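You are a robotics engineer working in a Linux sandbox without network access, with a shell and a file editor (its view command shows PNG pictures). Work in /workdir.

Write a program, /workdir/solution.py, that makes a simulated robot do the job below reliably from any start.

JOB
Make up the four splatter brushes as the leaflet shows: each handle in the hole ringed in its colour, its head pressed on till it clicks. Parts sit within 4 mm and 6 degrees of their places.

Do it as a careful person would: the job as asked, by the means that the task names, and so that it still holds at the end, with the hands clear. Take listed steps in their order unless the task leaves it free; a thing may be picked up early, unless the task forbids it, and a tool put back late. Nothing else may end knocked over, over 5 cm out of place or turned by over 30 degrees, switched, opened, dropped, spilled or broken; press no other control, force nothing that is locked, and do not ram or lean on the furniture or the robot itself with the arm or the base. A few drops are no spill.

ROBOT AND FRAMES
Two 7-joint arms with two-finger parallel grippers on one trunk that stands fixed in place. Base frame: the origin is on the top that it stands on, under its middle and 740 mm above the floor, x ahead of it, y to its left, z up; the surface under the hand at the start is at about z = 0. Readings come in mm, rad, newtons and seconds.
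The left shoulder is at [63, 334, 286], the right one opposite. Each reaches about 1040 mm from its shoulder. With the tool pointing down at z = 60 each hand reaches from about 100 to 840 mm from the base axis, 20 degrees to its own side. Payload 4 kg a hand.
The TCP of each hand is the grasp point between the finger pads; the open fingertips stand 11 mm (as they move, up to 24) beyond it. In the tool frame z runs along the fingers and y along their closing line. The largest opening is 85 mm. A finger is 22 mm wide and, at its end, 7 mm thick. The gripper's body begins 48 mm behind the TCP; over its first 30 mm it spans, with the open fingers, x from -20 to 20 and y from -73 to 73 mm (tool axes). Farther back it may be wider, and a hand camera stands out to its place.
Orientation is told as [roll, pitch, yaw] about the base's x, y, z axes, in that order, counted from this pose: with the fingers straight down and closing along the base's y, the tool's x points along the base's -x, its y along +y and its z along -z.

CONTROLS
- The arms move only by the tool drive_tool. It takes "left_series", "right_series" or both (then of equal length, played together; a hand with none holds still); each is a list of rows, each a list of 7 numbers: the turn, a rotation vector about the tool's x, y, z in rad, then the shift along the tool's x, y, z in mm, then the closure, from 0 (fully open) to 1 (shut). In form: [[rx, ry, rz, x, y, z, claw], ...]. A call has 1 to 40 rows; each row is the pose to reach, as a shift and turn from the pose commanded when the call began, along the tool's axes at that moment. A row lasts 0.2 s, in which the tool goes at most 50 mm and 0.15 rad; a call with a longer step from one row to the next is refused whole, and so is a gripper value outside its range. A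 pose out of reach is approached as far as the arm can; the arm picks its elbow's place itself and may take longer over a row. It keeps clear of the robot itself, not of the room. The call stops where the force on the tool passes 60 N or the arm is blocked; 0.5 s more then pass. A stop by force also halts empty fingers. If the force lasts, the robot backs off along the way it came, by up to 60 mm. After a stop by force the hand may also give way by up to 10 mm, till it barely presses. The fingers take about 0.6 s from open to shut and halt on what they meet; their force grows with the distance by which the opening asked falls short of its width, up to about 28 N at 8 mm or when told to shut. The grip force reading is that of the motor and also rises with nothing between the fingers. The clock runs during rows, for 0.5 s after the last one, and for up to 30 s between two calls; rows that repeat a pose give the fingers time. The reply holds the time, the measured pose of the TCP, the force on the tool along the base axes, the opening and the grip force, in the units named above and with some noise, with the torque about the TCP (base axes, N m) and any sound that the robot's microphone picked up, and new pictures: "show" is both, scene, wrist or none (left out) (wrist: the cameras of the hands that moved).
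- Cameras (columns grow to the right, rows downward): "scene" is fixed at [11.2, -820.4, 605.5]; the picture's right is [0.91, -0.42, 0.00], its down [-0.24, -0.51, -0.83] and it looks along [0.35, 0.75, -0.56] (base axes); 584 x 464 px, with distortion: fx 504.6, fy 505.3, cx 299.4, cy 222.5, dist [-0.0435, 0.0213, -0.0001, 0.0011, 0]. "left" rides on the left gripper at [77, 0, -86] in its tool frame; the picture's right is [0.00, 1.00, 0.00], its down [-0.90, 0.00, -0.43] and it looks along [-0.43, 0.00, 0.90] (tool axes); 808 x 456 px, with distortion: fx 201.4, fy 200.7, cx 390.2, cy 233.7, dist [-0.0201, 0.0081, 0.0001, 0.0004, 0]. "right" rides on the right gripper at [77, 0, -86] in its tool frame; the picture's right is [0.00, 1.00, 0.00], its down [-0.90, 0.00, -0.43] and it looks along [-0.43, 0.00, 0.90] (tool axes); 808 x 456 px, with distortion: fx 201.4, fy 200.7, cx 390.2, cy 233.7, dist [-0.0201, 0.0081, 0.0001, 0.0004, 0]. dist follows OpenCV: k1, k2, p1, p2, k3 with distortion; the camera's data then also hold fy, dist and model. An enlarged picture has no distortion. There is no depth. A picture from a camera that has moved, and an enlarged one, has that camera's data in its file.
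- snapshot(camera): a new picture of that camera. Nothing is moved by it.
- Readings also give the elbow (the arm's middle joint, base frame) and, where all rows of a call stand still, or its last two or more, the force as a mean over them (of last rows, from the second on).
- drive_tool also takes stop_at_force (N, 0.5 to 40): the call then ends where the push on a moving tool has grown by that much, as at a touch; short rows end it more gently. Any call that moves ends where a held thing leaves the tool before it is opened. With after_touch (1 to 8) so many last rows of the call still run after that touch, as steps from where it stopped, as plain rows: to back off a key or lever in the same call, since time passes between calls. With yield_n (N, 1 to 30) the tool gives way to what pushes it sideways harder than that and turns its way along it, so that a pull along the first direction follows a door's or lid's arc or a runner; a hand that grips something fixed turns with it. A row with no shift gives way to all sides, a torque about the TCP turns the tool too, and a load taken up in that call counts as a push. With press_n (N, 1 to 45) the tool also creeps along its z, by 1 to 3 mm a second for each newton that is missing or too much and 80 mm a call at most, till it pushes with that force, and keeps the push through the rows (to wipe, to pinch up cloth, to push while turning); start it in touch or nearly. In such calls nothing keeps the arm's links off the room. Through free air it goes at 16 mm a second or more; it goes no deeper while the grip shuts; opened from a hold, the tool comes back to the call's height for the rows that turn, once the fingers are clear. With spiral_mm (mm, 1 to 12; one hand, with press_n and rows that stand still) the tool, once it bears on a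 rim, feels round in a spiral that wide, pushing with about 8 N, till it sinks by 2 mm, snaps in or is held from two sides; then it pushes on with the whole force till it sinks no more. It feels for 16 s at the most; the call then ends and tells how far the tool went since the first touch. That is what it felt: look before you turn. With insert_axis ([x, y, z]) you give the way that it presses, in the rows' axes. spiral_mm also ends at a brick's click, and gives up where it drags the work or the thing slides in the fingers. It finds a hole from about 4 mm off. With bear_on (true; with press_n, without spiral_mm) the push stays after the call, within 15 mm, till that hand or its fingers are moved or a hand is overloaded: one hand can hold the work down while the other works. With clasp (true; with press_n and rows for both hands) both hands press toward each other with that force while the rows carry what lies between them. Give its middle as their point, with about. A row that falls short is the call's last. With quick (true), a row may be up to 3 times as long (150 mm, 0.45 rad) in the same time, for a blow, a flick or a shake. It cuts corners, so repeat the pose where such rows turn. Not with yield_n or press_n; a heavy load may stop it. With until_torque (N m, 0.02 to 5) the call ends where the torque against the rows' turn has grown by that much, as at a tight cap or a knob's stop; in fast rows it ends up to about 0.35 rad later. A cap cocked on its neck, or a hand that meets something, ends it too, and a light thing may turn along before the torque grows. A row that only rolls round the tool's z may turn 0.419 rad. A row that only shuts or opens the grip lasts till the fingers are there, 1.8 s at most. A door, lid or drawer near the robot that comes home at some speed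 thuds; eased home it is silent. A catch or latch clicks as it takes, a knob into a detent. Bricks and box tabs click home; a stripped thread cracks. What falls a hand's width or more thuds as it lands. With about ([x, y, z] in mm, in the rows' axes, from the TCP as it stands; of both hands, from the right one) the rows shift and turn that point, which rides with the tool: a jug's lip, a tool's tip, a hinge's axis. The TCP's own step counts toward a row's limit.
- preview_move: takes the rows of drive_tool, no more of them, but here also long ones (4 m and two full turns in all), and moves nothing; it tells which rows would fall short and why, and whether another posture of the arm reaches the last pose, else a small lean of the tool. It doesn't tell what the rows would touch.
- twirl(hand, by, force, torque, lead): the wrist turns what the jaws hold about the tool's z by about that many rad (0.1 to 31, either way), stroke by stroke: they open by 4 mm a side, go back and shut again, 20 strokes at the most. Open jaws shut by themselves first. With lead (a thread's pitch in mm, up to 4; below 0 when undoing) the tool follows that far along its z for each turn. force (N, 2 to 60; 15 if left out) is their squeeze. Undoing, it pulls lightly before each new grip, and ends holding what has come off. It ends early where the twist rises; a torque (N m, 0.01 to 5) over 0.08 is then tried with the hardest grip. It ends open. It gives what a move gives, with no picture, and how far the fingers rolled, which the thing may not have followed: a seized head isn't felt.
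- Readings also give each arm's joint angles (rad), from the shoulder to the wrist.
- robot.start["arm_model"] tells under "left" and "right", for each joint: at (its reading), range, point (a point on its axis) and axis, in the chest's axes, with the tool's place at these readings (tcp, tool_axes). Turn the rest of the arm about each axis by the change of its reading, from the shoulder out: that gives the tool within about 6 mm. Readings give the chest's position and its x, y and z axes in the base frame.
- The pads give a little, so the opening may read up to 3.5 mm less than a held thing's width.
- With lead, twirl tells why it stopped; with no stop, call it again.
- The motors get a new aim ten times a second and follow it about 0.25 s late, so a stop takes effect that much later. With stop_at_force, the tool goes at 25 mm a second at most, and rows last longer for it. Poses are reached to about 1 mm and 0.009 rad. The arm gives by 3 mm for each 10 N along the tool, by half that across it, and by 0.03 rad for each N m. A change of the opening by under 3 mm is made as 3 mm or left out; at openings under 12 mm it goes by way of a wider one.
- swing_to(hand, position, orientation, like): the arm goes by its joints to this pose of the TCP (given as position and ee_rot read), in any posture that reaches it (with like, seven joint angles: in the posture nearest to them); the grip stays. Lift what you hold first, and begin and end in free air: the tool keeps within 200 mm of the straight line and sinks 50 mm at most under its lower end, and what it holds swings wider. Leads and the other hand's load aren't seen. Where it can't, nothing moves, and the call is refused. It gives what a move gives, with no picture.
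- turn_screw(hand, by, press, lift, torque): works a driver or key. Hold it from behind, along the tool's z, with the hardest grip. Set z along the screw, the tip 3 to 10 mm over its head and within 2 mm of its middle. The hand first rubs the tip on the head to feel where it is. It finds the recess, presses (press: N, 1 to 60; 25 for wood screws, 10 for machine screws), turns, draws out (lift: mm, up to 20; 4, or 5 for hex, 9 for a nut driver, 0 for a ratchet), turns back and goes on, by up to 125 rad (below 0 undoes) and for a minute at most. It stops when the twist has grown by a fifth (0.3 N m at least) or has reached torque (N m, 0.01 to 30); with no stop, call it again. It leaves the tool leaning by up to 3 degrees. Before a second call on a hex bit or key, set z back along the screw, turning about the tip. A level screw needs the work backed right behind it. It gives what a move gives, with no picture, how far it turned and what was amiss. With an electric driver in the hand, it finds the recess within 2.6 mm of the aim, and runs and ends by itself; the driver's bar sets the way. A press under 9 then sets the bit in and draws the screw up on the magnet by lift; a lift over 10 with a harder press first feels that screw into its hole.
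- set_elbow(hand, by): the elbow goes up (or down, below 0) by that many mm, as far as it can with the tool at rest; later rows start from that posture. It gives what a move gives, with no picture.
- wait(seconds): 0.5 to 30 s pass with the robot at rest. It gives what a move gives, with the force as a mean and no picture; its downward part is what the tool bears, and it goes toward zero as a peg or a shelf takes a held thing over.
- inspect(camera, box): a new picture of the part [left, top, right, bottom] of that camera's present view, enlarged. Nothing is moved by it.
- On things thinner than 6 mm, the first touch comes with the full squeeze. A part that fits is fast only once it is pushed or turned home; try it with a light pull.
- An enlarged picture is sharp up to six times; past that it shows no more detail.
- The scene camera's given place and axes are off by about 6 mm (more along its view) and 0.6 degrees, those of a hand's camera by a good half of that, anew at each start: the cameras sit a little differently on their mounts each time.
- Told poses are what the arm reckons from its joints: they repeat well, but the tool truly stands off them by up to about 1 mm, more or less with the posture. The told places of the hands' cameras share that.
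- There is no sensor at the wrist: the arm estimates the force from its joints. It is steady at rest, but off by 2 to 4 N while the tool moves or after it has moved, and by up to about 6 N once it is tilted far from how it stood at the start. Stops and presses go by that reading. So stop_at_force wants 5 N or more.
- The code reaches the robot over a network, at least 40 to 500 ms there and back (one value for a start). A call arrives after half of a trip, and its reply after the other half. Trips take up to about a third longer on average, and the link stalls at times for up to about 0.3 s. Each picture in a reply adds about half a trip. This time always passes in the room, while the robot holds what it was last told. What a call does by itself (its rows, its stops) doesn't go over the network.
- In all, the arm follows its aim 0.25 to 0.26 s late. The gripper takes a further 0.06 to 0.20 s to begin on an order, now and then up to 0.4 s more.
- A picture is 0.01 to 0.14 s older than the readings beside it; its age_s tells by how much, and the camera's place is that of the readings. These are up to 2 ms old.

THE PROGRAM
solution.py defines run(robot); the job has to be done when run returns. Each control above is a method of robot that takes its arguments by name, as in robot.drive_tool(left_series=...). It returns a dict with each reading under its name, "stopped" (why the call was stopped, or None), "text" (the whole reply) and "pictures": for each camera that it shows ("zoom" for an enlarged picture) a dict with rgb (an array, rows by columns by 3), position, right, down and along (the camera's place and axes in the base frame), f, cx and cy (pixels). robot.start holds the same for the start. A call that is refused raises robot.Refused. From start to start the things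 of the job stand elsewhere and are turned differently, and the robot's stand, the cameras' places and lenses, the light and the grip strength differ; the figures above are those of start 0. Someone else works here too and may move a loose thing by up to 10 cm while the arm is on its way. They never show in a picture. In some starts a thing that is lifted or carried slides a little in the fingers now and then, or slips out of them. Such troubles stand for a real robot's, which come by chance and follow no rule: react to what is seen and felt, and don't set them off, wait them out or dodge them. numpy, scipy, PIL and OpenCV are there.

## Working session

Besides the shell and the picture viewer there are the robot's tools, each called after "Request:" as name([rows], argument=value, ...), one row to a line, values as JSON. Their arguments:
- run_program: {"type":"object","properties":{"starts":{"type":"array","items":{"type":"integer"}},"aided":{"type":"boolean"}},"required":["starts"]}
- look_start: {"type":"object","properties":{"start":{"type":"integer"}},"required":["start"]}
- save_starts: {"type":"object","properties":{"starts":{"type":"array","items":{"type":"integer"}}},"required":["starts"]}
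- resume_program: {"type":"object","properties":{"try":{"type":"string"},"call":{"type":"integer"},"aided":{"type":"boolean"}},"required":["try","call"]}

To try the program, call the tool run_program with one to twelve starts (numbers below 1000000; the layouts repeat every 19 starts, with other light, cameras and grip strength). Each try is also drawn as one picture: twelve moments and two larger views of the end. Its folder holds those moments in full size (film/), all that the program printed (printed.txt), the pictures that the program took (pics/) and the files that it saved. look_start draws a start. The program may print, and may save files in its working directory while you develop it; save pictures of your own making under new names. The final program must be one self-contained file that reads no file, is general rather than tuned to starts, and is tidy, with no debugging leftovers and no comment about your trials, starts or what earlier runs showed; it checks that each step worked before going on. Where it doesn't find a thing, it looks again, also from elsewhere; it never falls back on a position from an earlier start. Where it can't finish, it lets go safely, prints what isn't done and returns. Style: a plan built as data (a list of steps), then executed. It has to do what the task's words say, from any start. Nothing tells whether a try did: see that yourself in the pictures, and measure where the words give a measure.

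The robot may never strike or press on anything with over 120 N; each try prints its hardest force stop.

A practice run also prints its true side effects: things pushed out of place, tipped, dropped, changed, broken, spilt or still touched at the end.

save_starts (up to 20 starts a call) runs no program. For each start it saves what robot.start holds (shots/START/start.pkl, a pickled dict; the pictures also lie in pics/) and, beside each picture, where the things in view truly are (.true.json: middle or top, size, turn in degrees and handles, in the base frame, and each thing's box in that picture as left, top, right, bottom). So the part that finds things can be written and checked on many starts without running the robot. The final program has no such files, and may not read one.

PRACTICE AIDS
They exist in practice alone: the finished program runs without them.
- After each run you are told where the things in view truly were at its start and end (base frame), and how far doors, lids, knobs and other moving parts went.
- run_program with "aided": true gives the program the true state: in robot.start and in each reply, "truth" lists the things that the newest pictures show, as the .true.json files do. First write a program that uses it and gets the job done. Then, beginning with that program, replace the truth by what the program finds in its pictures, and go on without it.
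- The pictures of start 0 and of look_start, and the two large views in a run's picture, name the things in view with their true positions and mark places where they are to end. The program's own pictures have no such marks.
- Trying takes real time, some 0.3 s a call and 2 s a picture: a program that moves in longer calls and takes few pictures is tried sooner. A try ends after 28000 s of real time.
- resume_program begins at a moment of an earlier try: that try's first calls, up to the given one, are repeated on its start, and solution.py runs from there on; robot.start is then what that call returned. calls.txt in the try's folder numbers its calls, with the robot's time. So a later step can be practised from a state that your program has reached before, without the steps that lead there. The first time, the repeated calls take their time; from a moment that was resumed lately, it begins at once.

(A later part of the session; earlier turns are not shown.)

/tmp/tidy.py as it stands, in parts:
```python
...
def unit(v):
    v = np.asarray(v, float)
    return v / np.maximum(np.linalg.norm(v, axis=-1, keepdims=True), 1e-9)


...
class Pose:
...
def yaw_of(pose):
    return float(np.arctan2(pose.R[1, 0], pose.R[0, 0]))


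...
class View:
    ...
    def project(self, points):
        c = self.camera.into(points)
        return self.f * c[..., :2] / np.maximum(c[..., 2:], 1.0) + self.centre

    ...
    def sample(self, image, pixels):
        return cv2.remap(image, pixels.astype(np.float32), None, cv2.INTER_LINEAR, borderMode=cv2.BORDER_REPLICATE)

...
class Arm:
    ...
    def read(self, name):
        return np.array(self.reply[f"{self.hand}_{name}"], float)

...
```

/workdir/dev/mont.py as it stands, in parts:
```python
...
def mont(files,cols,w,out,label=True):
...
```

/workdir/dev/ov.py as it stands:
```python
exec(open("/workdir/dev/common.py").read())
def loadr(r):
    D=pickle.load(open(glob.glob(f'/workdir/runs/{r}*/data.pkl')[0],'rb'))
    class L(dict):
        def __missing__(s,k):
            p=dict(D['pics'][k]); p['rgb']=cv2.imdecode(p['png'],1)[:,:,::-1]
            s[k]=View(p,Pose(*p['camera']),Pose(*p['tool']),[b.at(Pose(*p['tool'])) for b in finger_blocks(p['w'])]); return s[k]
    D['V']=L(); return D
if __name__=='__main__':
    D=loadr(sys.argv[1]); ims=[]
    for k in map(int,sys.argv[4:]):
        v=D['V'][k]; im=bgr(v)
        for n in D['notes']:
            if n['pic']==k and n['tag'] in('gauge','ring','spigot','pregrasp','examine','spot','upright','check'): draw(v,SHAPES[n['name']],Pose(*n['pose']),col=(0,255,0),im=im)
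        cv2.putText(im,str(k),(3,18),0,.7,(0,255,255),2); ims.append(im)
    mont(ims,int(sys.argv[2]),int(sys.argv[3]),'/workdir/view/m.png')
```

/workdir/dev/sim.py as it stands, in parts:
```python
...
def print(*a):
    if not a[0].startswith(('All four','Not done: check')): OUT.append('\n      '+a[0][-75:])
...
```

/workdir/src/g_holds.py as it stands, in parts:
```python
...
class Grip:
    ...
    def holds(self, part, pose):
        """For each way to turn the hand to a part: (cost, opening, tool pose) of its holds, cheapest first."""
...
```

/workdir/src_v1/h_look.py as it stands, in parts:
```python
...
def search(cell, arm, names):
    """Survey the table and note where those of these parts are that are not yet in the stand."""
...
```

View /workdir/runs/057_start319/film.png

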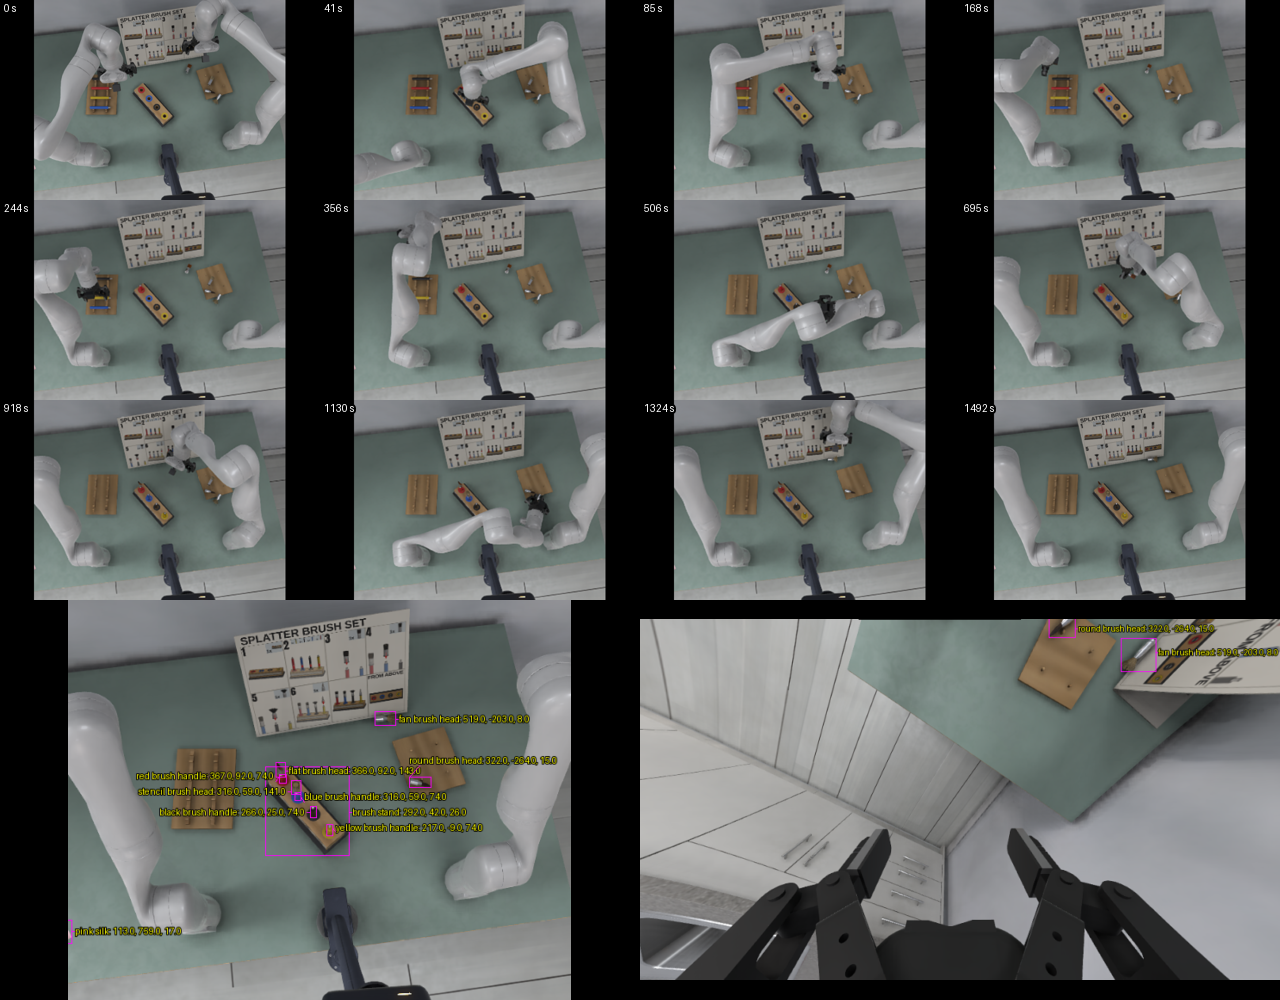

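```bash
cd /workdir && python dev/ov.py 057_start319 3 500 106 107 108 109 110 111 && python - <<'E'
exec(open('/workdir/dev/ov.py').read().split("if __name__")[0])
D=loadr('057_start319')
for n in D['notes']:
    if n['tag']=='fixture' and n['name']=='leaflet': print(n['values'],n['pose'][0],np.degrees(yaw_of(Pose(*n['pose']))))
print(D['pics'][0]['truth']['leaflet'])
print(D['pics'][108]['truth']['fan'])
E
```

```text
0.8411623239517212 [517. -47.   0.] 2.864788975654118
0.8891528844833374 [517. -59.   0.] 2.864788975654118
0.8786183595657349 [520. -62.   0.] 2.864788975654118
0.7907445430755615 [520. -59.   0.] 2.864788975654118
0.7723327279090881 [520. -56.   0.] 2.864788975654118
0.7780954241752625 [520. -56.   0.] 2.864788975654118
0.6907426118850708 [520. -56.   0.] 2.864788975654118
0.7651358246803284 [520. -56.   0.] 2.864788975654118
0.7808762192726135 [520. -56.   0.] 2.864788975654118
{'name': 'brush leaflet', 'centre': [618.0, -52.0, 133.0], 'size': [420.0, 193.0, 265.0], 'yaw': -87.0, 'tilt': 0, 'foot_top_z': [0.0, 265.0]}
{'name': 'fan brush head', 'centre': [519.0, -203.0, 8.0], 'size': [35.0, 18.0, 56.0], 'yaw': -2.0, 'tilt': 92, 'foot_top_z': [-8.0, 24.0]}
```

View /workdir/view/m.png

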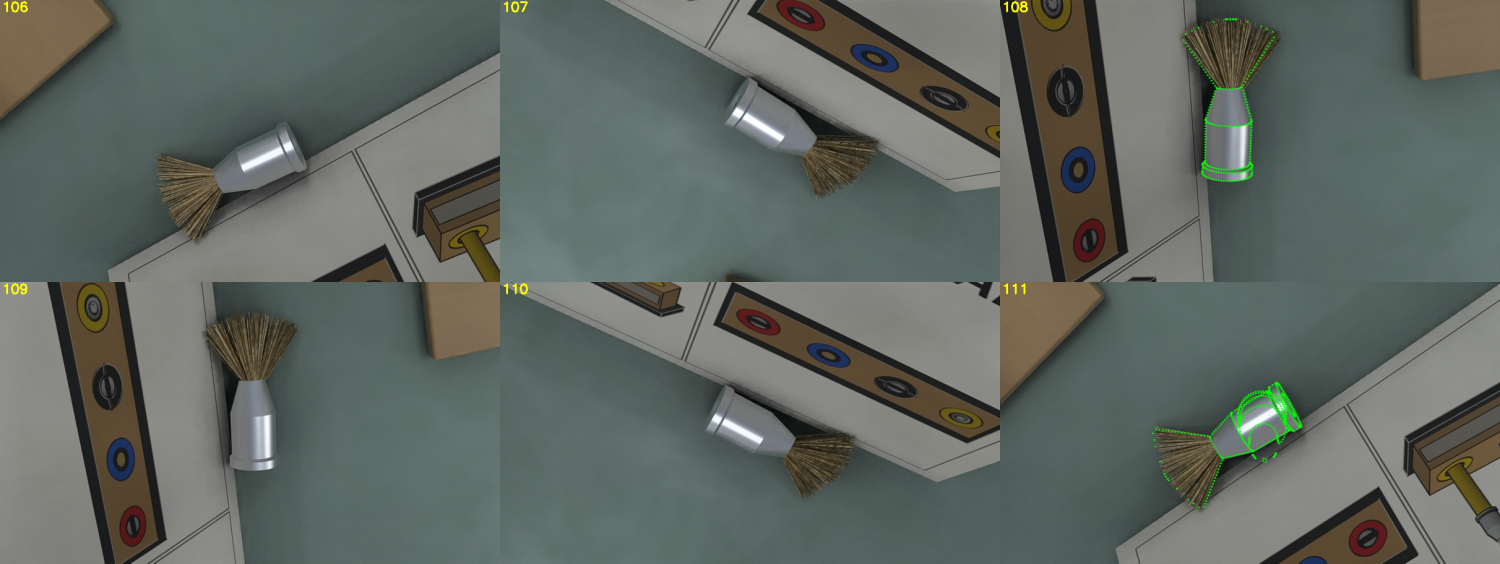

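```bash
cd /workdir && for d in runs/04[5-9]_* runs/05[0-7]_*; do n=$(grep -c -E "left the tool|slipped out" $d/printed.txt); echo -n "$(basename $d):$n "; done; echo; python - <<'E'
import glob,re
for f in sorted(glob.glob('/workdir/runs/0[45]*/log.txt')):
    L=open(f).read().split('\n')
    for i,l in enumerate(L):
        if l.startswith('Trouble') and ('left the tool' in l or 'slipped out' in l):
            prev=[x for x in L[:i] if ' shut ' in x][-1]; pg=[x for x in L[:i] if ' pregrasp ' in x][-1]
            name=prev.split(' shut ')[1].split()[0]
            sw=[x for x in L[max(0,i-3):i] if x.strip().startswith('swing')]
            nxt=[x for x in L[i:] if re.search(r'(spot|examine|upright) '+name,x) and 'err' in x and max(map(lambda v:abs(float(v)),re.search(r'err \[(.*?)\]',x).group(1).split()))<5]
            print(f.split('/')[-2],name,'slant',pg.split('[')[2].split()[3],'from',re.search(r'at \[(.*?)\]',prev).group(1),'|',sw and re.search(r'\[(.*?)\]',sw[-1]).group(1),'->',nxt and re.search(r'at \[(.*?)\] tilt (\S+)',nxt[0]).groups())
E
```

```text
045_start200:3 045_start201:1 045_start202:0 045_start203:0 045_start204:2 045_start205:0 045_start206:0 045_start207:1 045_start208:0 045_start209:0 045_start210:0 045_start211:0 046_start210:0 047_start210:0 048_start210:0 049_start210:0 050_start210:0 051_start210:0 051_start70:0 052_start300:0 052_start301:0 052_start302:4 052_start303:2 052_start304:2 052_start305:0 052_start306:7 052_start307:0 052_start308:0 052_start309:0 053_start307:0 054_start307:0 055_start310:0 055_start311:4 056_start311:0 056_start312:0 056_start313:0 056_start314:0 057_start315:6 057_start316:0 057_start317:2 057_start318:2 057_start319:2 057_start320:8 057_start321:2 057_start322:6 057_start323:0 057_start324:0 057_start325:0 057_start326:0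 
044_start118 stencil slant 0. from  447.6 -493.8   25.4 | [] -> (' 483.4 -340.6    9.1', '89.9')
044_start118 fan slant 60. from  437.4 -314.2   15.4 | [] -> (' 574.6 -452.9    7. ', '97.1')
044_start118 fan slant 60. from  574.  -452.7    7.6 | [] -> (' 574.1 -407.5    6.9', '96.1')
044_start118 fan slant 60. from  574.7 -407.4    7.8 |  468.07 -492.84  114.04 -> (' 528.6 -480.5    7.8', '96.4')
052_start302 stencil slant 60. from  412.8 -437.7   15.8 |  470.22 -544.77  113.8  -> (' 479.8 -434.3    8.4', '90.4')
052_start302 stencil slant 0. from  411.4 -530.    25.5 | [] -> (' 456.  -182.6    9. ', '90.5')
052_start303 fan slant 60. from 250.   55.7   7.7 | [] -> ('253.1  61.2   7.9', '95.6')
052_start304 fan slant 90. from  495.6 -367.4   12.8 | [] -> (' 481.2 -520.1    7.4', '96.3')
052_start306 flat slant 0. from  4.9  2.  -0.4  1.9 | [] -> (' 0.28 -0.06  0.07 -0.07] at [439.5 -57.7  27.8', '0.5')
052_start306 flat slant 0. from  4.9  2.9 -0.4  2.1 | [] -> ('381.6   9.9 148.4', '1.4')
052_start306 flat slant 0. from  4.9  2.9 -0.4  2.1 | [] -> ('381.6   9.9 148.4', '1.4')
052_start306 fan slant 60. from  315.7 -172.9   14.6 | [] -> ('342.9 100.2   7.5', '96.4')
055_start311 stencil slant 60. from  465.4 -304.    17.5 | [] -> (' 453.8 -309.4   17.5', '89.0')
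055_start311 stencil slant 0. from  466.6 -511.4   25.7 |  508.59 -236.14  160.26 -> (' 512.7 -499.5    9.5', '90.9')
057_start315 flat slant 0. from  4.8 -1.4  0.5  2.2 | [] -> ('0.25 0.01 0.11 0.07] at [ 465.5 -530.4   27.5', '0.0')
057_start315 stencil slant 0. from 250.6  10.5  25.6 |  340.43 -106.54  235.43 -> ('295.1 -41.8   8.6', '89.1')
057_start315 fan slant 110. from  331.6 -366.1   14.8 | [] -> (' 434.  -477.3    7.1', '96.2')
057_start317 fan slant 0. from  486.6 -456.    27.  |  420.   -237.65  171.36 -> (' 482.2 -418.5   27.4', '0.0')
057_start318 stencil slant 0. from  466.  -511.6   25.8 |  442.01 -146.79  163.75 -> (' 475.8 -491.8   25.7', '0.0')
057_start319 fan slant 60. from  279.9 -296.3   10.4 | 412.62 -56.49 113.99 -> (' 519.8 -202.5    8.2', '92.1')
057_start320 flat slant 0. from  5.  -0.1 -0.4  1.4 | [] -> (' 0.18 -0.07  0.04  0.  ] at [ 493.5 -217.8   27.9', '0.0')
057_start320 flat slant 0. from  5.  -0.1 -0.4  1.4 | [] -> (' 0.18 -0.07  0.04  0.  ] at [ 493.5 -217.8   27.9', '0.0')
057_start320 fan slant 65. from  380.5 -273.6   15.1 |  360.24 -336.04   78.07 -> (' 316.6 -309.3   15.2', '96.7')
057_start320 round slant 60. from  520.3 -378.9    6.6 |  483.19 -454.48  113.91 -> (' 521.7 -482.3   29.6', '0.0')
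057_start321 round slant 0. from  483.7 -530.1   29.8 | [] -> (' 245.3 -242.2    6.9', '97.6')
057_start322 fan slant 90. from  490.1 -294.4   11.6 |  483.19 -112.72  117.99 -> (' 503.8 -171.1    7.9', '96.9')
057_start322 fan slant 65. from  467.8 -103.8    8.1 | [] -> ('468.2 -79.2   8.2', '94.9')
057_start322 fan slant 60. from 468.6 -80.4   8.2 | [] -> (' 553.6 -359.5    7.8', '96.4')
```

```bash
cd /workdir && export OMP_NUM_THREADS=1 && cat > /tmp/edge.py <<'E'
exec(open('/workdir/dev/ov.py').read().split("if __name__")[0])
ims=[]
for s in range(315,327):
    D=loadr(f'057_start{s}')
    ks=[n['pic'] for n in D['notes'] if n['tag']=='fixture' and n['name']=='leaflet'][0]
    vs=[D['V'][k] for k in (ks-1,ks)]
    xs,ys=np.arange(-50,900,4.),np.arange(-950,700,4.)
    g=np.stack(np.meshgrid(xs,ys,[0.],indexing='ij'),-1)[:,:,0]
    tot=0;w=1e-6
    for v in vs:
        px=v.project(g); ww=v.holds(px)*unit(v.camera.p-g)[...,2]**8
        tot=tot+ww[...,None]*v.sample(v.rgb,px); w=w+ww[...,None]
    im=np.ascontiguousarray((tot/w)[::-1,::-1,::-1].astype('u1'))
    def P(x,y): return (int((ys[-1]-y)/4),int((xs[-1]-x)/4))
    for y in (-800,-600,-400,0): cv2.line(im,P(-50,y),P(0,y),(0,255,255))
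    for n in D['notes']:
        if n['tag']=='down': cv2.circle(im,P(*n['pose'][0][:2]),3,(0,0,255),-1)
    cv2.putText(im,str(s),(3,18),0,.6,(0,255,255),1); ims.append(im); del D
mont(ims,3,520,'/workdir/view/m.png')
E
python /tmp/edge.py
```

```text
(no output)
```

View /workdir/view/m.png

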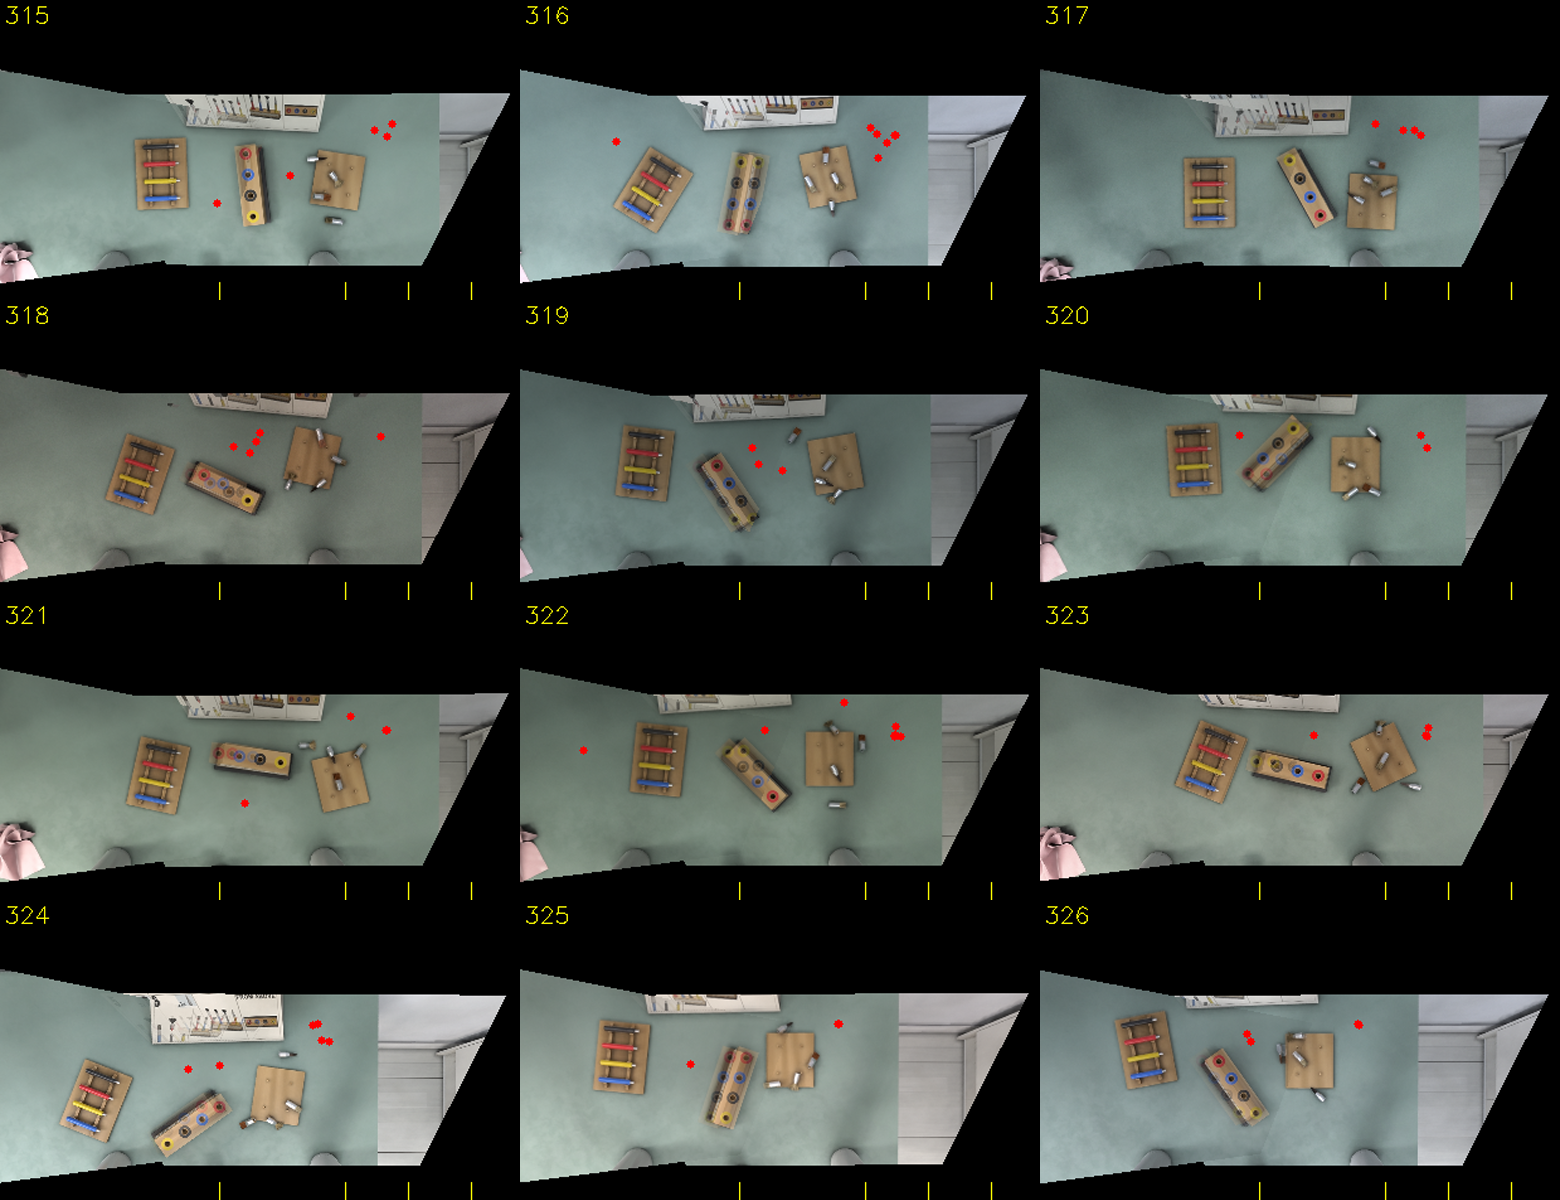

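```bash
cd /workdir && cat dev/faults3.py dev/faults4.py dev/build.sh dev/final.sh; cat dev/sim.py | head -120; cat dev/simall.sh
```

```text
FAULT = {}
_hover = hover
OFFS = {"flat": (4.5, 0), "stencil": (0, 4.5), "fan": (-4.5, 0)}
def hover(arm, height, aim):
    tool = _hover(arm, height, aim)
    if arm.load in OFFS and arm.load not in FAULT:
        FAULT[arm.load] = 1
        print("Trouble FAULT aim off", arm.load)
        tool = tool.shifted(tool.R @ np.r_[OFFS[arm.load], 0])
        arm.glide(tool.shifted(32 * UP))
    return tool
_press_home = press_home
def press_home(cell, arm, tool):
    global FULL_PRESS
    if arm.load == "round" and "round" not in FAULT:
        FAULT["round"] = 1; FULL_PRESS = 2.0
        print("Trouble FAULT weak press")
        try:
            _press_home(cell, arm, tool)
        finally:
            FULL_PRESS = 30.0; cell.fitted.discard("round")
    else:
        _press_home(cell, arm, tool)

FAULT = {}
_pick_up = pick_up
def pick_up(cell, arm, name):
    if name == "stencil" and "inv" not in FAULT:
        FAULT["inv"] = 1
        g = replace(FREEING_GRIP, slants=((125, -1), (125, 1), (135, -1)), depths=(6, 5), fronts=(6, 10))
        _, choice = best_take(cell, arm, name, cell.places[name], [g])
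        arm = take(cell, name, *choice)
        arm.glide(arm.pose.shifted(LIFT * UP))
        T = [(c, p @ Pose(np.array([0, 0, 51.5]), TOOL_DOWN)) for c, p in places_to_stand(cell, arm)]
        target = carry(cell, arm, T)
        arm.glide((target @ arm.held.inverse()).shifted(30 * UP)); gauge(arm)
        tool = least_turned(target, arm) @ arm.held.inverse()
        arm.slide(tool.shifted(10 * UP)); arm.slide(tool.shifted(-8 * UP), step=1.5, stop_at_force=6)
        let_go(cell, arm); del cell.places[name]
        raise Trouble("FAULT stencil stood on its hair")
    return _pick_up(cell, arm, name)
PLAN[:] = PLAN[:3] + [PLAN[8]]
#!/bin/bash
# usage: build.sh [extra files appended]
cd /workdir && cat src/*.py "$@" > solution.py && python -c "import ast;ast.parse(open('solution.py').read())" && wc -l solution.py
#!/bin/bash
cd /workdir && cat src/*.py | grep -v '#dbg$' > ${1:-solution.py} && python - ${1:-solution.py} <<'P'
import ast,sys,re,collections,builtins
s=open(sys.argv[1]).read(); t=ast.parse(s)
words=collections.Counter(re.findall(r'[A-Za-z_]\w*',s))
for n in ast.walk(t):
    names=[]
    if isinstance(n,(ast.FunctionDef,ast.ClassDef)): names=[n.name]
    elif isinstance(n,(ast.Import,ast.ImportFrom)): names=[a.asname or a.name for a in n.names]
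    elif isinstance(n,ast.Name) and isinstance(n.ctx,ast.Store): names=[n.id]
    elif isinstance(n,ast.Attribute) and isinstance(n.ctx,ast.Store): names=[n.attr]
    for k in names:
        if words[k]<2 and not k.startswith('__') and k!='run': print('unused',k)
for f in ast.walk(t):
    if isinstance(f,ast.FunctionDef):
        st={n.id for n in ast.walk(f) if isinstance(n,ast.Name) and isinstance(n.ctx,ast.Store)}|{a.arg for a in f.args.args}
        ld={n.id for n in ast.walk(f) if isinstance(n,ast.Name) and isinstance(n.ctx,ast.Load)}
        for k in st-ld-{'_','self'}: print('unused local',f.name,k)
known=set(dir(builtins))|{n.id for n in ast.walk(t) if isinstance(n,ast.Name) and isinstance(n.ctx,ast.Store)}|{n.arg for n in ast.walk(t) if isinstance(n,ast.arg)}|{n.name for n in ast.walk(t) if isinstance(n,(ast.FunctionDef,ast.ClassDef,ast.ExceptHandler))}|{(a.asname or a.name) for n in ast.walk(t) if isinstance(n,(ast.Import,ast.ImportFrom)) for a in n.names}
print('undefined',{n.id for n in ast.walk(t) if isinstance(n,ast.Name)}-known)
L=s.split('\n'); print(len(L),'lines; over 120:',sum(len(l)>120 for l in L),'max',max(map(len,L)))
P
"""Whole plan on kinematics alone, with perfect sight. usage: sim.py seedbase starts..."""
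exec(open("/workdir/dev/mock.py").read())
exec("".join(open(f).read() for f in sorted(glob.glob("/workdir/src/*.py"))))
H={}
for k in (0,1): H.update(pickle.load(open(f'/workdir/dev/heads{k}.pk','rb')))
import os
if not os.path.exists('/workdir/dev/worlds.pk'):
    W={}
    for i in range(19):
        T=pickle.load(open(glob.glob(f'/workdir/runs/{RUNS2[i]}/**/data.pkl',recursive=True)[0],'rb'))['truth']
        W[i]={n:true_pose(n,t) for n,t in T.items() if n in SHAPES}
        for n in HEADS: W[i][n]=Pose(*H[RUNS2[i],n][:2])
        W[i]={n:(p.p,p.R) for n,p in W[i].items()}
    pickle.dump(W,open('/workdir/dev/worlds.pk','wb'))
W=pickle.load(open('/workdir/dev/worlds.pk','rb'))
LOGQ=[]; ROUTES=[]; OUT=[]; WORLD={}; STATE={}
def note(tag,name,values,pose):
    if tag=='pregrasp': OUT.append("%s%s%.0f/%.1f"%(name[:3],'L' if values[1]>0 else 'R',values[3],values[2]))
def spy(r): return r
class M(Mock):
    low=1e9; high=0
    def put(s,h,q):
        r=Mock.put(s,h,q); r['stopped']=None; r['text']='heard: snap' if STATE.get('press') else ''; return r
    def swing_to(s,hand,position,orientation,like):
        if STATE['cell'].arms[hand].load: s.high=max(s.high,position[2])
        LOGQ.append((s.i,hand,bool(STATE['cell'].arms[hand].load),*position,*like))
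        s.swings=getattr(s,'swings',0)+1
        return s.put(hand,np.array(like))
    def drive_tool(s,**k):
        for h in ('left','right'):
            if h+'_series' in k:
                q=np.array(s.r[h+'_joint angles'])[None]; p,R,_,_=s.ch[h].forward(q); P=Pose(p[0],R[0]); ch=s.ch[h]
                for row in k[h+'_series']: q,ok=ch.solve(P@Pose(np.array(row[3:6]),turn(row[:3])),q)
                if not ok[0]: OUT.append('(short)')
                s.put(h,q[0]); c=k[h+'_series'][-1][6]; s.r[h+'_grip_width']=85*(1-c) if c<1 else STATE['w']
        return s.r
def fit_outline(shape,pose,*a,**k): return pose,0.5
def shaken_fit(part,pose,views): return pose,0.5
def gauge(arm): return 1
def find_fixtures(cell,arm,views):
    cell.places.update({n:WORLD[n] for n in FIXTURES})
    P=np.array(list(itertools.product(range(70,650,18),range(-620,560,18),[0])),float)
    room=np.minimum(clearance([b for n,p in WORLD.items() if n!=arm.load for b in SHAPES[n].blocks(p)],P[:,None]+10*UP),np.minimum(np.minimum(P[:,1]-STATE['edge'],615-P[:,0]),560-P[:,1]))
    cell.bare=P[room>12],room[room>12]
def true_mount(views,mount,stand): return mount,stand
def survey(cell,arm,attempt=0):
    overview(cell,arm,attempt); find_fixtures(cell,arm,0); cell.places.update({n:WORLD[n] for n in RINGS if n!=arm.load})
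def examine_handle(cell,arm,colour,spot): cell.views(arm,spot,140); cell.places[colour]=WORLD[colour]
def examine_spot(cell,arm,spot):
    cell.views(arm,spot,100); n=min(HEADS,key=lambda n:np.linalg.norm(WORLD[n].along(16)-spot)); cell.places[n]=WORLD[n]
def search_heads(cell,arm,chart,name,afresh):
    for n in HEADS:
        if n not in cell.places: examine_spot(cell,cell.handy(arm,WORLD[n].p),WORLD[n].along(16))
_take,_let_go,_Cell,_mount=take,let_go,Cell,mount_head
def take(cell,name,arm,grip,way,posture):
    STATE['w']=np.mean(grip.widths); return _take(cell,name,arm,grip,way,posture)
def let_go(cell,arm):
    n=arm.load; p=arm.pose@arm.held
    z=(0 if p.p[2]<10 else 20.5 if n in RINGS else 115.5) if is_upright(p) else (6.7 if n in RINGS else 9.5)
    arm.slide(arm.pose.shifted((z-p.p[2])*UP)); _let_go(cell,arm); WORLD[n]=cell.places[n]
    if z<10: OUT[-1]+=('^' if z==0 else '_')+('(%.0f,%.0f)'%tuple(WORLD[n].p[:2]) if os.environ.get('V') else '')
def press(arm,f): arm.clicked=True
def Cell(robot): STATE['cell']=_Cell(robot); return STATE['cell']
_route=Arm.route
def route(s,goal,*a):
    r=_route(s,goal,*a); ROUTES.append((s.robot.i,s.hand,s.load,s.posture,r)); return r
Arm.route=route
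import builtins
def print(*a):
    if not a[0].startswith(('All four','Not done: check')): OUT.append('\n      '+a[0][-75:])
def scatter(rng):
    for n in (*RINGS,*HEADS):
        if rng.random()<0.5:
            for _ in range(100):
                c=WORLD[n].along(30)+rng.uniform(0,200)*heading(rng.uniform(0,6.3)); c[2]=7.5
                P=lying(c,30,rng.uniform(0,6.3),0.0 if n in RINGS else 0.1)
                bl=[b for m,p in WORLD.items() if m!=n for b in SHAPES[m].blocks(p)]+[WALL.at(WORLD['leaflet']),*TRUNK]+[rod((63,y,0),(63,y,200),60) for y in(-334,334)]
                if c[0]>110 and c[1]>STATE['edge']+20 and clearance(bl,SHAPES[n].balls(P)[:,:3])>14: WORLD[n]=P; break
if __name__=='__main__':
  seed=int(sys.argv[1])
  for i in map(int,sys.argv[2:]):
    t0=time.time(); OUT.clear(); WORLD.update({n:Pose(*p) for n,p in W[i%19].items()}); m=M(i); i%=19; m.i=i; STATE['edge']={1:-490,2:-490,3:-490,10:-550}.get(i,-600)
    if seed: scatter(np.random.default_rng(seed+i))
    run(m); builtins.print('%2d'%i,' '.join(OUT),'| sw%d hi%.0f %.0fs'%(m.swings,m.high,time.time()-t0),flush=True)

  pickle.dump((LOGQ,ROUTES),open('/tmp/logq%s.pk'%sys.argv[2],'wb'))
cd /workdir/dev; export OMP_NUM_THREADS=1 OPENBLAS_NUM_THREADS=1
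(timeout 560 python sim.py $1 0 1 2 3 4 5 6 7 8 9 > /tmp/s0.txt 2>&1 &  timeout 560 python sim.py $1 10 11 12 13 14 15 16 17 18 > /tmp/s1.txt 2>&1; wait); cat /tmp/s0.txt /tmp/s1.txt | sed 's#L45/0.4##g; s#R0/0.0##g' | cut -c1-330
```

```bash
cd /workdir && grep -n -E "spot|upright flat|Trouble|shut flat|down flat" runs/057_start320/log.txt | cut -c1-200 | head -120
```

```text
37:[193 p56 535s] spot stencil [-0.71  0.13 -0.06 -0.07] at [ 473.  -316.8   61.8] tilt 107.5 yaw -90.5 err [186.  -33.8  47.8] true tilt 103 yaw 131.0
38:[199 p59 558s] spot fan [-0.    0.22  0.28  0.16] at [ 379.8 -273.6   14.9] tilt 102.0 yaw 158.4 err [-0.2 -0.6 -0.1] true tilt 102 yaw 158.0
39:[205 p62 583s] spot flat [ 0.39 -0.06  0.05 -0.06] at [ 299.  -347.7   14.9] tilt 102.0 yaw 149.0 err [-0.  -0.7 -0.1] true tilt 102 yaw 150.0
40:[211 p65 607s] spot stencil [-0.16  0.31  0.22  0.09] at [ 287.2 -283.6   14.5] tilt 104.4 yaw -142.1 err [ 0.2 -0.6  0.5] true tilt 103 yaw 131.0
41:[217 p68 632s] spot flat [ 0.31 -0.    0.03 -0.1 ] at [ 298.8 -348.    14.8] tilt 102.0 yaw 149.1 err [-0.2 -1.  -0.2] true tilt 102 yaw 150.0
43:[223 p69 653s] shut flat [17.2  3.2 -0.1  3.5] at [ 298.7 -348.4   15. ] tilt 102.0 yaw 148.7 err [-0.3 -0.4  0. ] true tilt 101 yaw 150.0
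46:[230 p70 674s] down flat [ 0.57  2.   -0.8   4.  ] at [ 466.  -511.8   28.4] tilt 0.1 yaw -0.4 err [0.  0.2 0.4] true tilt 1 yaw 0.0
47:[242 p73 705s] upright flat 0.26 at [ 465.7 -512.5   27.5] tilt 0.0 yaw -3.3 err [-0.3 -0.5 -0.5] true tilt 0 yaw 0.0
49:[248 p74 728s] shut flat [ 5.  -0.1 -0.4  1.4] at [ 465.5 -512.    27.5] tilt 0.0 yaw -3.4 err [-0.5 -0.  -0.5] true tilt 0 yaw -3.0
51:Trouble while trying to press the flat head onto the red handle: the swing was stopped: stopped (right hand): the held thing left the tool; the commanded pose is now the measured one
53:Trouble while trying to press the flat head onto the red handle: the right hand was stopped: stopped in row 1 (right hand): the held thing left the tool; the commanded pose is now the measured one
55:[270 p80 794s] spot round [-0.12  0.11  0.13  0.34] at [ 520.3 -379.3    6.7] tilt 99.2 yaw -133.5 err [ 0.3 -0.3 -0.3] true tilt 99 yaw 56.0
56:[276 p83 820s] spot fan [-0.08  0.17  0.18  0.06] at [ 438.5 -107.3   10.8] tilt 99.6 yaw -24.3 err [ 58.5 165.7  -4.2] true tilt 102 yaw 158.0
57:[282 p86 842s] spot flat [ 0.18 -0.07  0.04  0.  ] at [ 493.5 -217.8   27.9] tilt 0.0 yaw 75.2 err [ 0.5  0.2 -0.1] true tilt 0 yaw 67.0
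58:[289 p89 870s] spot stencil [-0.07  0.12  0.11  0.08] at [323.6  -4.3   3.3] tilt 87.1 yaw 45.0 err [ 36.6 278.7 -10.7] true tilt 103 yaw 131.0
59:[295 p92 892s] spot fan [-0.52  0.07  0.15  0.06] at [360.8 -30.6  15.3] tilt 90.5 yaw -44.4 err [-19.2 242.4   0.3] true tilt 102 yaw 158.0
60:[301 p95 916s] spot fan [-0.52  0.06  0.15  0.07] at [403.8 -73.5  16.2] tilt 88.7 yaw 137.1 err [ 23.8 199.5   1.2] true tilt 102 yaw 158.0
62:[314 p100 958s] spot fan [0.03 0.25 0.34 0.2 ] at [ 380.  -273.5   15.1] tilt 101.4 yaw 157.7 err [ 0.  -0.5  0.1] true tilt 102 yaw 158.0
63:[320 p103 982s] spot round [-0.14  0.01  0.06  0.31] at [ 520.4 -379.5    6.7] tilt 98.6 yaw -133.2 err [ 0.4 -0.5 -0.3] true tilt 99 yaw 56.0
64:[326 p106 1006s] spot stencil [-0.15  0.33  0.23  0.1 ] at [ 287.2 -283.5   14.3] tilt 102.9 yaw -141.6 err [ 0.2 -0.5  0.3] true tilt 103 yaw 131.0
65:[333 p109 1032s] spot fan [-0.08  0.06  0.14  0.01] at [ 437.7 -107.5   16. ] tilt 90.2 yaw 134.9 err [ 57.7 165.5   1. ] true tilt 102 yaw 158.0
66:[339 p112 1056s] spot fan [-0.19  0.1   0.15 -0.04] at [355.1 -24.9  12.7] tilt 94.8 yaw -40.2 err [-24.9 248.1  -2.3] true tilt 102 yaw 158.0
67:[345 p115 1080s] spot fan [-0.1   0.12  0.15  0.03] at [394.4 -64.9  13.4] tilt 91.7 yaw -43.6 err [ 14.4 208.1  -1.6] true tilt 102 yaw 158.0
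68:[352 p118 1104s] spot flat [ 0.2  -0.05  0.05 -0.  ] at [ 493.7 -217.6   27.7] tilt 0.0 yaw 71.4 err [ 0.7  0.4 -0.3] true tilt 0 yaw 67.0
69:[358 p121 1129s] upright flat 0.1 at [343.4  10.8 142.6] tilt 4.0 yaw -20.2 err [-149.6  228.8  114.6] true tilt 0 yaw 67.0
70:[364 p124 1146s] spot stencil [-0.01  0.17  0.15  0.04] at [352.4  25.1  58. ] tilt 89.7 yaw 45.0 err [ 65.4 308.1  44. ] true tilt 103 yaw 131.0
72:[385 p130 1227s] spot fan [0.   0.22 0.3  0.18] at [ 380.  -273.1   15.2] tilt 101.7 yaw 158.1 err [ 0.  -0.1  0.2] true tilt 102 yaw 158.0
73:[391 p133 1252s] spot round [-0.07  0.14  0.18  0.39] at [ 520.1 -379.4    6.7] tilt 99.1 yaw -134.1 err [ 0.1 -0.4 -0.3] true tilt 99 yaw 56.0
74:[397 p136 1277s] spot stencil [-0.19  0.33  0.23  0.12] at [ 287.2 -283.8   14.5] tilt 103.0 yaw -141.8 err [ 0.2 -0.8  0.5] true tilt 103 yaw 131.0
75:[403 p139 1301s] spot flat [ 0.18 -0.02  0.07  0.05] at [ 493.2 -218.2   30. ] tilt 0.0 yaw 65.8 err [ 0.2 -0.2  2. ] true tilt 0 yaw 67.0
76:[409 p142 1326s] spot stencil [-0.12  0.11 -0.02 -0.03] at [ 436.9 -123.3   36.2] tilt 89.6 yaw -135.2 err [149.9 159.7  22.2] true tilt 103 yaw 131.0
77:[415 p145 1349s] spot stencil [-2.    0.13  0.04  0.07] at [400.5 -48.5  28.3] tilt 180.0 yaw 180.0 err [113.5 234.5  14.3] true tilt 103 yaw 131.0
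78:[421 p148 1374s] spot round [-0.09  0.04 -0.03  0.08] at [396.3 -63.   16.9] tilt 89.9 yaw 135.2 err [-123.7  316.     9.9] true tilt 99 yaw 56.0
79:[427 p151 1397s] spot stencil [-0.4   0.03 -0.03  0.03] at [403.7 -75.7  30.5] tilt 90.7 yaw 135.3 err [116.7 207.3  16.5] true tilt 103 yaw 131.0
80:[433 p154 1422s] spot fan [-0.04  0.12  0.17 -0.02] at [332.5  21.8  60.4] tilt 102.4 yaw 170.8 err [-47.5 294.8  45.4] true tilt 102 yaw 158.0
82:[447 p160 1475s] spot round [-0.12  0.11  0.13  0.34] at [ 520.  -379.3    6.2] tilt 99.0 yaw -133.9 err [-0.  -0.3 -0.8] true tilt 99 yaw 56.0
83:[453 p163 1499s] spot fan [-0.    0.21  0.28  0.16] at [ 380.7 -273.5   15.2] tilt 101.2 yaw -18.1 err [ 0.7 -0.5  0.2] true tilt 102 yaw 158.0
84:[459 p166 1522s] spot stencil [-0.2   0.31  0.22  0.11] at [ 287.1 -284.    14.1] tilt 103.4 yaw -140.4 err [ 0.1 -1.   0.1] true tilt 103 yaw 131.0
85:[466 p169 1548s] spot fan [-0.05  0.14  0.16  0.04] at [ 443.6 -111.5   23.9] tilt 94.0 yaw 122.9 err [ 63.6 161.5   8.9] true tilt 102 yaw 158.0
86:[472 p172 1571s] spot round [-0.49  0.03 -0.03  0.09] at [376.  -75.5  16.2] tilt 87.7 yaw -128.5 err [-144.   303.5    9.2] true tilt 99 yaw 56.0
87:[478 p175 1595s] spot fan [0.01 0.11 0.16 0.02] at [322.4 -10.9  31. ] tilt 98.6 yaw -116.0 err [-57.6 262.1  16. ] true tilt 102 yaw 158.0
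88:[485 p178 1620s] spot flat [0.16 0.01 0.09 0.07] at [ 493.6 -217.9   26.9] tilt 0.0 yaw 61.4 err [ 0.6  0.1 -1.1] true tilt 0 yaw 67.0
89:[491 p181 1644s] spot stencil [-0.46  0.1  -1.04 -0.03] at [358.9 -40.8  34.7] tilt 95.3 yaw 45.5 err [ 71.9 242.2  20.7] true tilt 103 yaw 131.0
90:[497 p184 1668s] spot stencil [-0.07  0.11 -0.02  0.04] at [ 469.6 -139.2   31.4] tilt 94.6 yaw 134.6 err [182.6 143.8  17.4] true tilt 103 yaw 131.0
91:[504 p187 1695s] spot stencil [-0.5   0.1   0.07  0.03] at [ 590.  -280.1   53.4] tilt 101.0 yaw 158.9 err [303.    2.9  39.4] true tilt 103 yaw 131.0
92:Trouble while trying to press the flat head onto the red handle: the flat head is nowhere to be seen
94:[521 p192 1753s] spot fan [-0.69  0.12  0.13  0.03] at [ 437.6 -107.3    8.2] tilt 89.4 yaw -125.2 err [ 57.6 165.7  -6.8] true tilt 102 yaw 158.0
95:[527 p195 1776s] spot fan [-0.51  0.06  0.15  0.02] at [396.  -65.3  15.4] tilt 91.0 yaw 134.9 err [ 16.  207.7   0.4] true tilt 102 yaw 158.0
96:[533 p198 1800s] spot fan [-0.11  0.07  0.11 -0.  ] at [349.  -22.7   9.3] tilt 89.3 yaw -46.3 err [-31.  250.3  -5.7] true tilt 102 yaw 158.0
97:[539 p201 1822s] spot flat [ 0.18 -0.09  0.11  0.04] at [ 493.6 -218.    27.4] tilt 0.0 yaw 70.4 err [ 0.6 -0.  -0.6] true tilt 0 yaw 67.0
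98:[545 p204 1847s] spot fan [-0.09  0.05  0.15  0.01] at [ 444.1 -113.9   16.6] tilt 88.5 yaw -49.1 err [ 64.1 159.1   1.6] true tilt 102 yaw 158.0
100:[561 p210 1907s] spot fan [-0.    0.22  0.3   0.18] at [ 379.7 -273.5   15.2] tilt 101.9 yaw 158.3 err [-0.3 -0.5  0.2] true tilt 102 yaw 158.0
101:[567 p213 1931s] spot round [-0.15  0.04  0.09  0.31] at [ 520.4 -379.5    6.8] tilt 98.8 yaw -133.1 err [ 0.4 -0.5 -0.2] true tilt 99 yaw 56.0
102:[573 p216 1956s] spot stencil [-0.12  0.32  0.23  0.11] at [ 287.2 -283.7   13.9] tilt 104.5 yaw -140.5 err [ 0.2 -0.7 -0.1] true tilt 103 yaw 131.0
103:[579 p219 1980s] spot flat [ 0.19 -0.01  0.08  0.05] at [ 493.8 -217.6   27.7] tilt 0.0 yaw 69.7 err [ 0.8  0.4 -0.3] true tilt 0 yaw 67.0
104:[585 p222 2003s] spot fan [-0.1   0.04  0.15  0.07] at [ 472.7 -142.8   17.9] tilt 87.5 yaw 134.9 err [ 92.7 130.2   2.9] true tilt 102 yaw 158.0
105:[591 p225 2027s] spot stencil [-0.09  0.12  0.12  0.03] at [394.8 -67.6  10.3] tilt 92.7 yaw 135.1 err [107.8 215.4  -3.7] true tilt 103 yaw 131.0
106:[597 p228 2050s] spot stencil [-0.27  0.12  0.09  0.07] at [319.8   9.8   9.4] tilt 82.9 yaw 134.5 err [ 32.8 292.8  -4.6] true tilt 103 yaw 131.0
107:[603 p231 2074s] spot fan [-0.05  0.13  0.16  0.06] at [ 432.8 -102.1   18.2] tilt 88.4 yaw 138.4 err [ 52.8 170.9   3.2] true tilt 102 yaw 158.0
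108:[609 p234 2098s] upright flat 0.09 at [341.7  11.5 143.7] tilt 2.9 yaw 70.1 err [-151.3  229.5  115.7] true tilt 0 yaw 67.0
109:[615 p237 2115s] spot stencil [-0.06  0.14  0.11  0.01] at [356.8 -11.2  56.6] tilt 96.0 yaw 135.3 err [ 69.8 271.8  42.6] true tilt 103 yaw 131.0
111:[638 p243 2197s] spot fan [0.03 0.24 0.32 0.2 ] at [ 380.2 -273.6   14.9] tilt 101.5 yaw 157.7 err [ 0.2 -0.6 -0.1] true tilt 102 yaw 158.0
112:[645 p246 2222s] spot round [-0.14  0.    0.06  0.3 ] at [ 520.3 -379.4    6.9] tilt 98.7 yaw -133.9 err [ 0.3 -0.4 -0.1] true tilt 99 yaw 56.0
113:[652 p249 2248s] spot stencil [-0.12  0.36  0.27  0.14] at [ 287.  -283.6   14.6] tilt 104.0 yaw -141.8 err [ 0.  -0.6  0.6] true tilt 103 yaw 131.0
114:[659 p252 2275s] spot fan [-0.13  0.1   0.15  0.04] at [394.7 -64.9   6.2] tilt 93.1 yaw -38.0 err [ 14.7 208.1  -8.8] true tilt 102 yaw 158.0
115:[666 p255 2301s] spot stencil [-0.45  0.19  0.16  0.11] at [569.2  67.4   3.8] tilt 95.2 yaw 88.3 err [282.2 350.4 -10.2] true tilt 103 yaw 131.0
116:[673 p258 2325s] spot flat [ 0.2  -0.05  0.04  0.  ] at [ 493.7 -218.1   28.4] tilt 0.0 yaw 71.9 err [ 0.7 -0.1  0.4] true tilt 0 yaw 67.0
117:[679 p261 2348s] upright flat 0.25 at [ 493.5 -217.9   27.5] tilt 0.0 yaw 63.7 err [ 0.5  0.1 -0.5] true tilt 0 yaw 67.0
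119:[684 p262 2359s] shut flat [ 5.   1.7 -0.9 -0.4] at [ 493.3 -217.4   27.5] tilt 0.0 yaw 63.6 err [ 0.3  0.6 -0.5] true tilt 1 yaw 62.0
130:[707 p267 2420s] upright flat 0.26 at [341.8   8.7 142.4] tilt 0.8 yaw -49.7 err [-0.2 -0.3 -0.6] true tilt 0 yaw -45.0
131:[714 p270 2441s] spot stencil [0.27 0.2  0.08] at [ 286.8 -284.    15. ] tilt 104.1 yaw -142.2 err [-0.2 -1.   1. ] true tilt 103 yaw 131.0
151:[788 p284 2639s] spot fan [0.32 0.18] at [ 380.5 -273.4   15. ] tilt 101.8 yaw 153.2 err [ 0.5 -0.4  0. ] true tilt 102 yaw 158.0
156:Trouble while trying to press the fan head onto the black handle: the swing was stopped: stopped (right hand): the held thing left the tool; the commanded pose is now the measured one
158:[814 p291 2712s] spot fan [0.32 0.16] at [ 316.6 -309.3   15.2] tilt 96.7 yaw -26.7 err [-0.4 -0.3  0.2] true tilt 96 yaw 152.0
159:[820 p294 2732s] spot fan [0.27 0.15] at [ 316.8 -309.4   15.5] tilt 96.5 yaw -27.7 err [-0.2 -0.4  0.5] true tilt 96 yaw 152.0
180:[882 p308 2894s] spot round [0.45] at [ 520.1 -379.3    6.4] tilt 98.7 yaw -133.0 err [ 0.1 -0.3 -0.6] true tilt 99 yaw 56.0
185:Trouble while trying to press the round head onto the yellow handle: the swing was stopped: stopped (right hand): the held thing left the tool; the commanded pose is now the measured one
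187:[912 p315 2987s] spot round [0.03] at [ 423.1 -103.    14.3] tilt 91.8 yaw -135.3 err [-98.9 379.  -15.7] true tilt 0 yaw -139.0
188:[919 p318 3008s] spot round [-0.53] at [322.5   9.3  19. ] tilt 88.4 yaw 135.5 err [-199.5  491.3  -11. ] true tilt 0 yaw -139.0
189:[927 p321 3031s] spot round [0.25] at [ 521.7 -482.3   29.6] tilt 0.0 yaw 90.0 err [-0.3 -0.3 -0.4] true tilt 0 yaw -139.0
205:[969 p333 3146s] upright flat 0.23 at [342.1   8.4 142.8] tilt 0.2 yaw -48.9 err [ 0.1 -0.6 -0.2] true tilt 0 yaw -45.0
```

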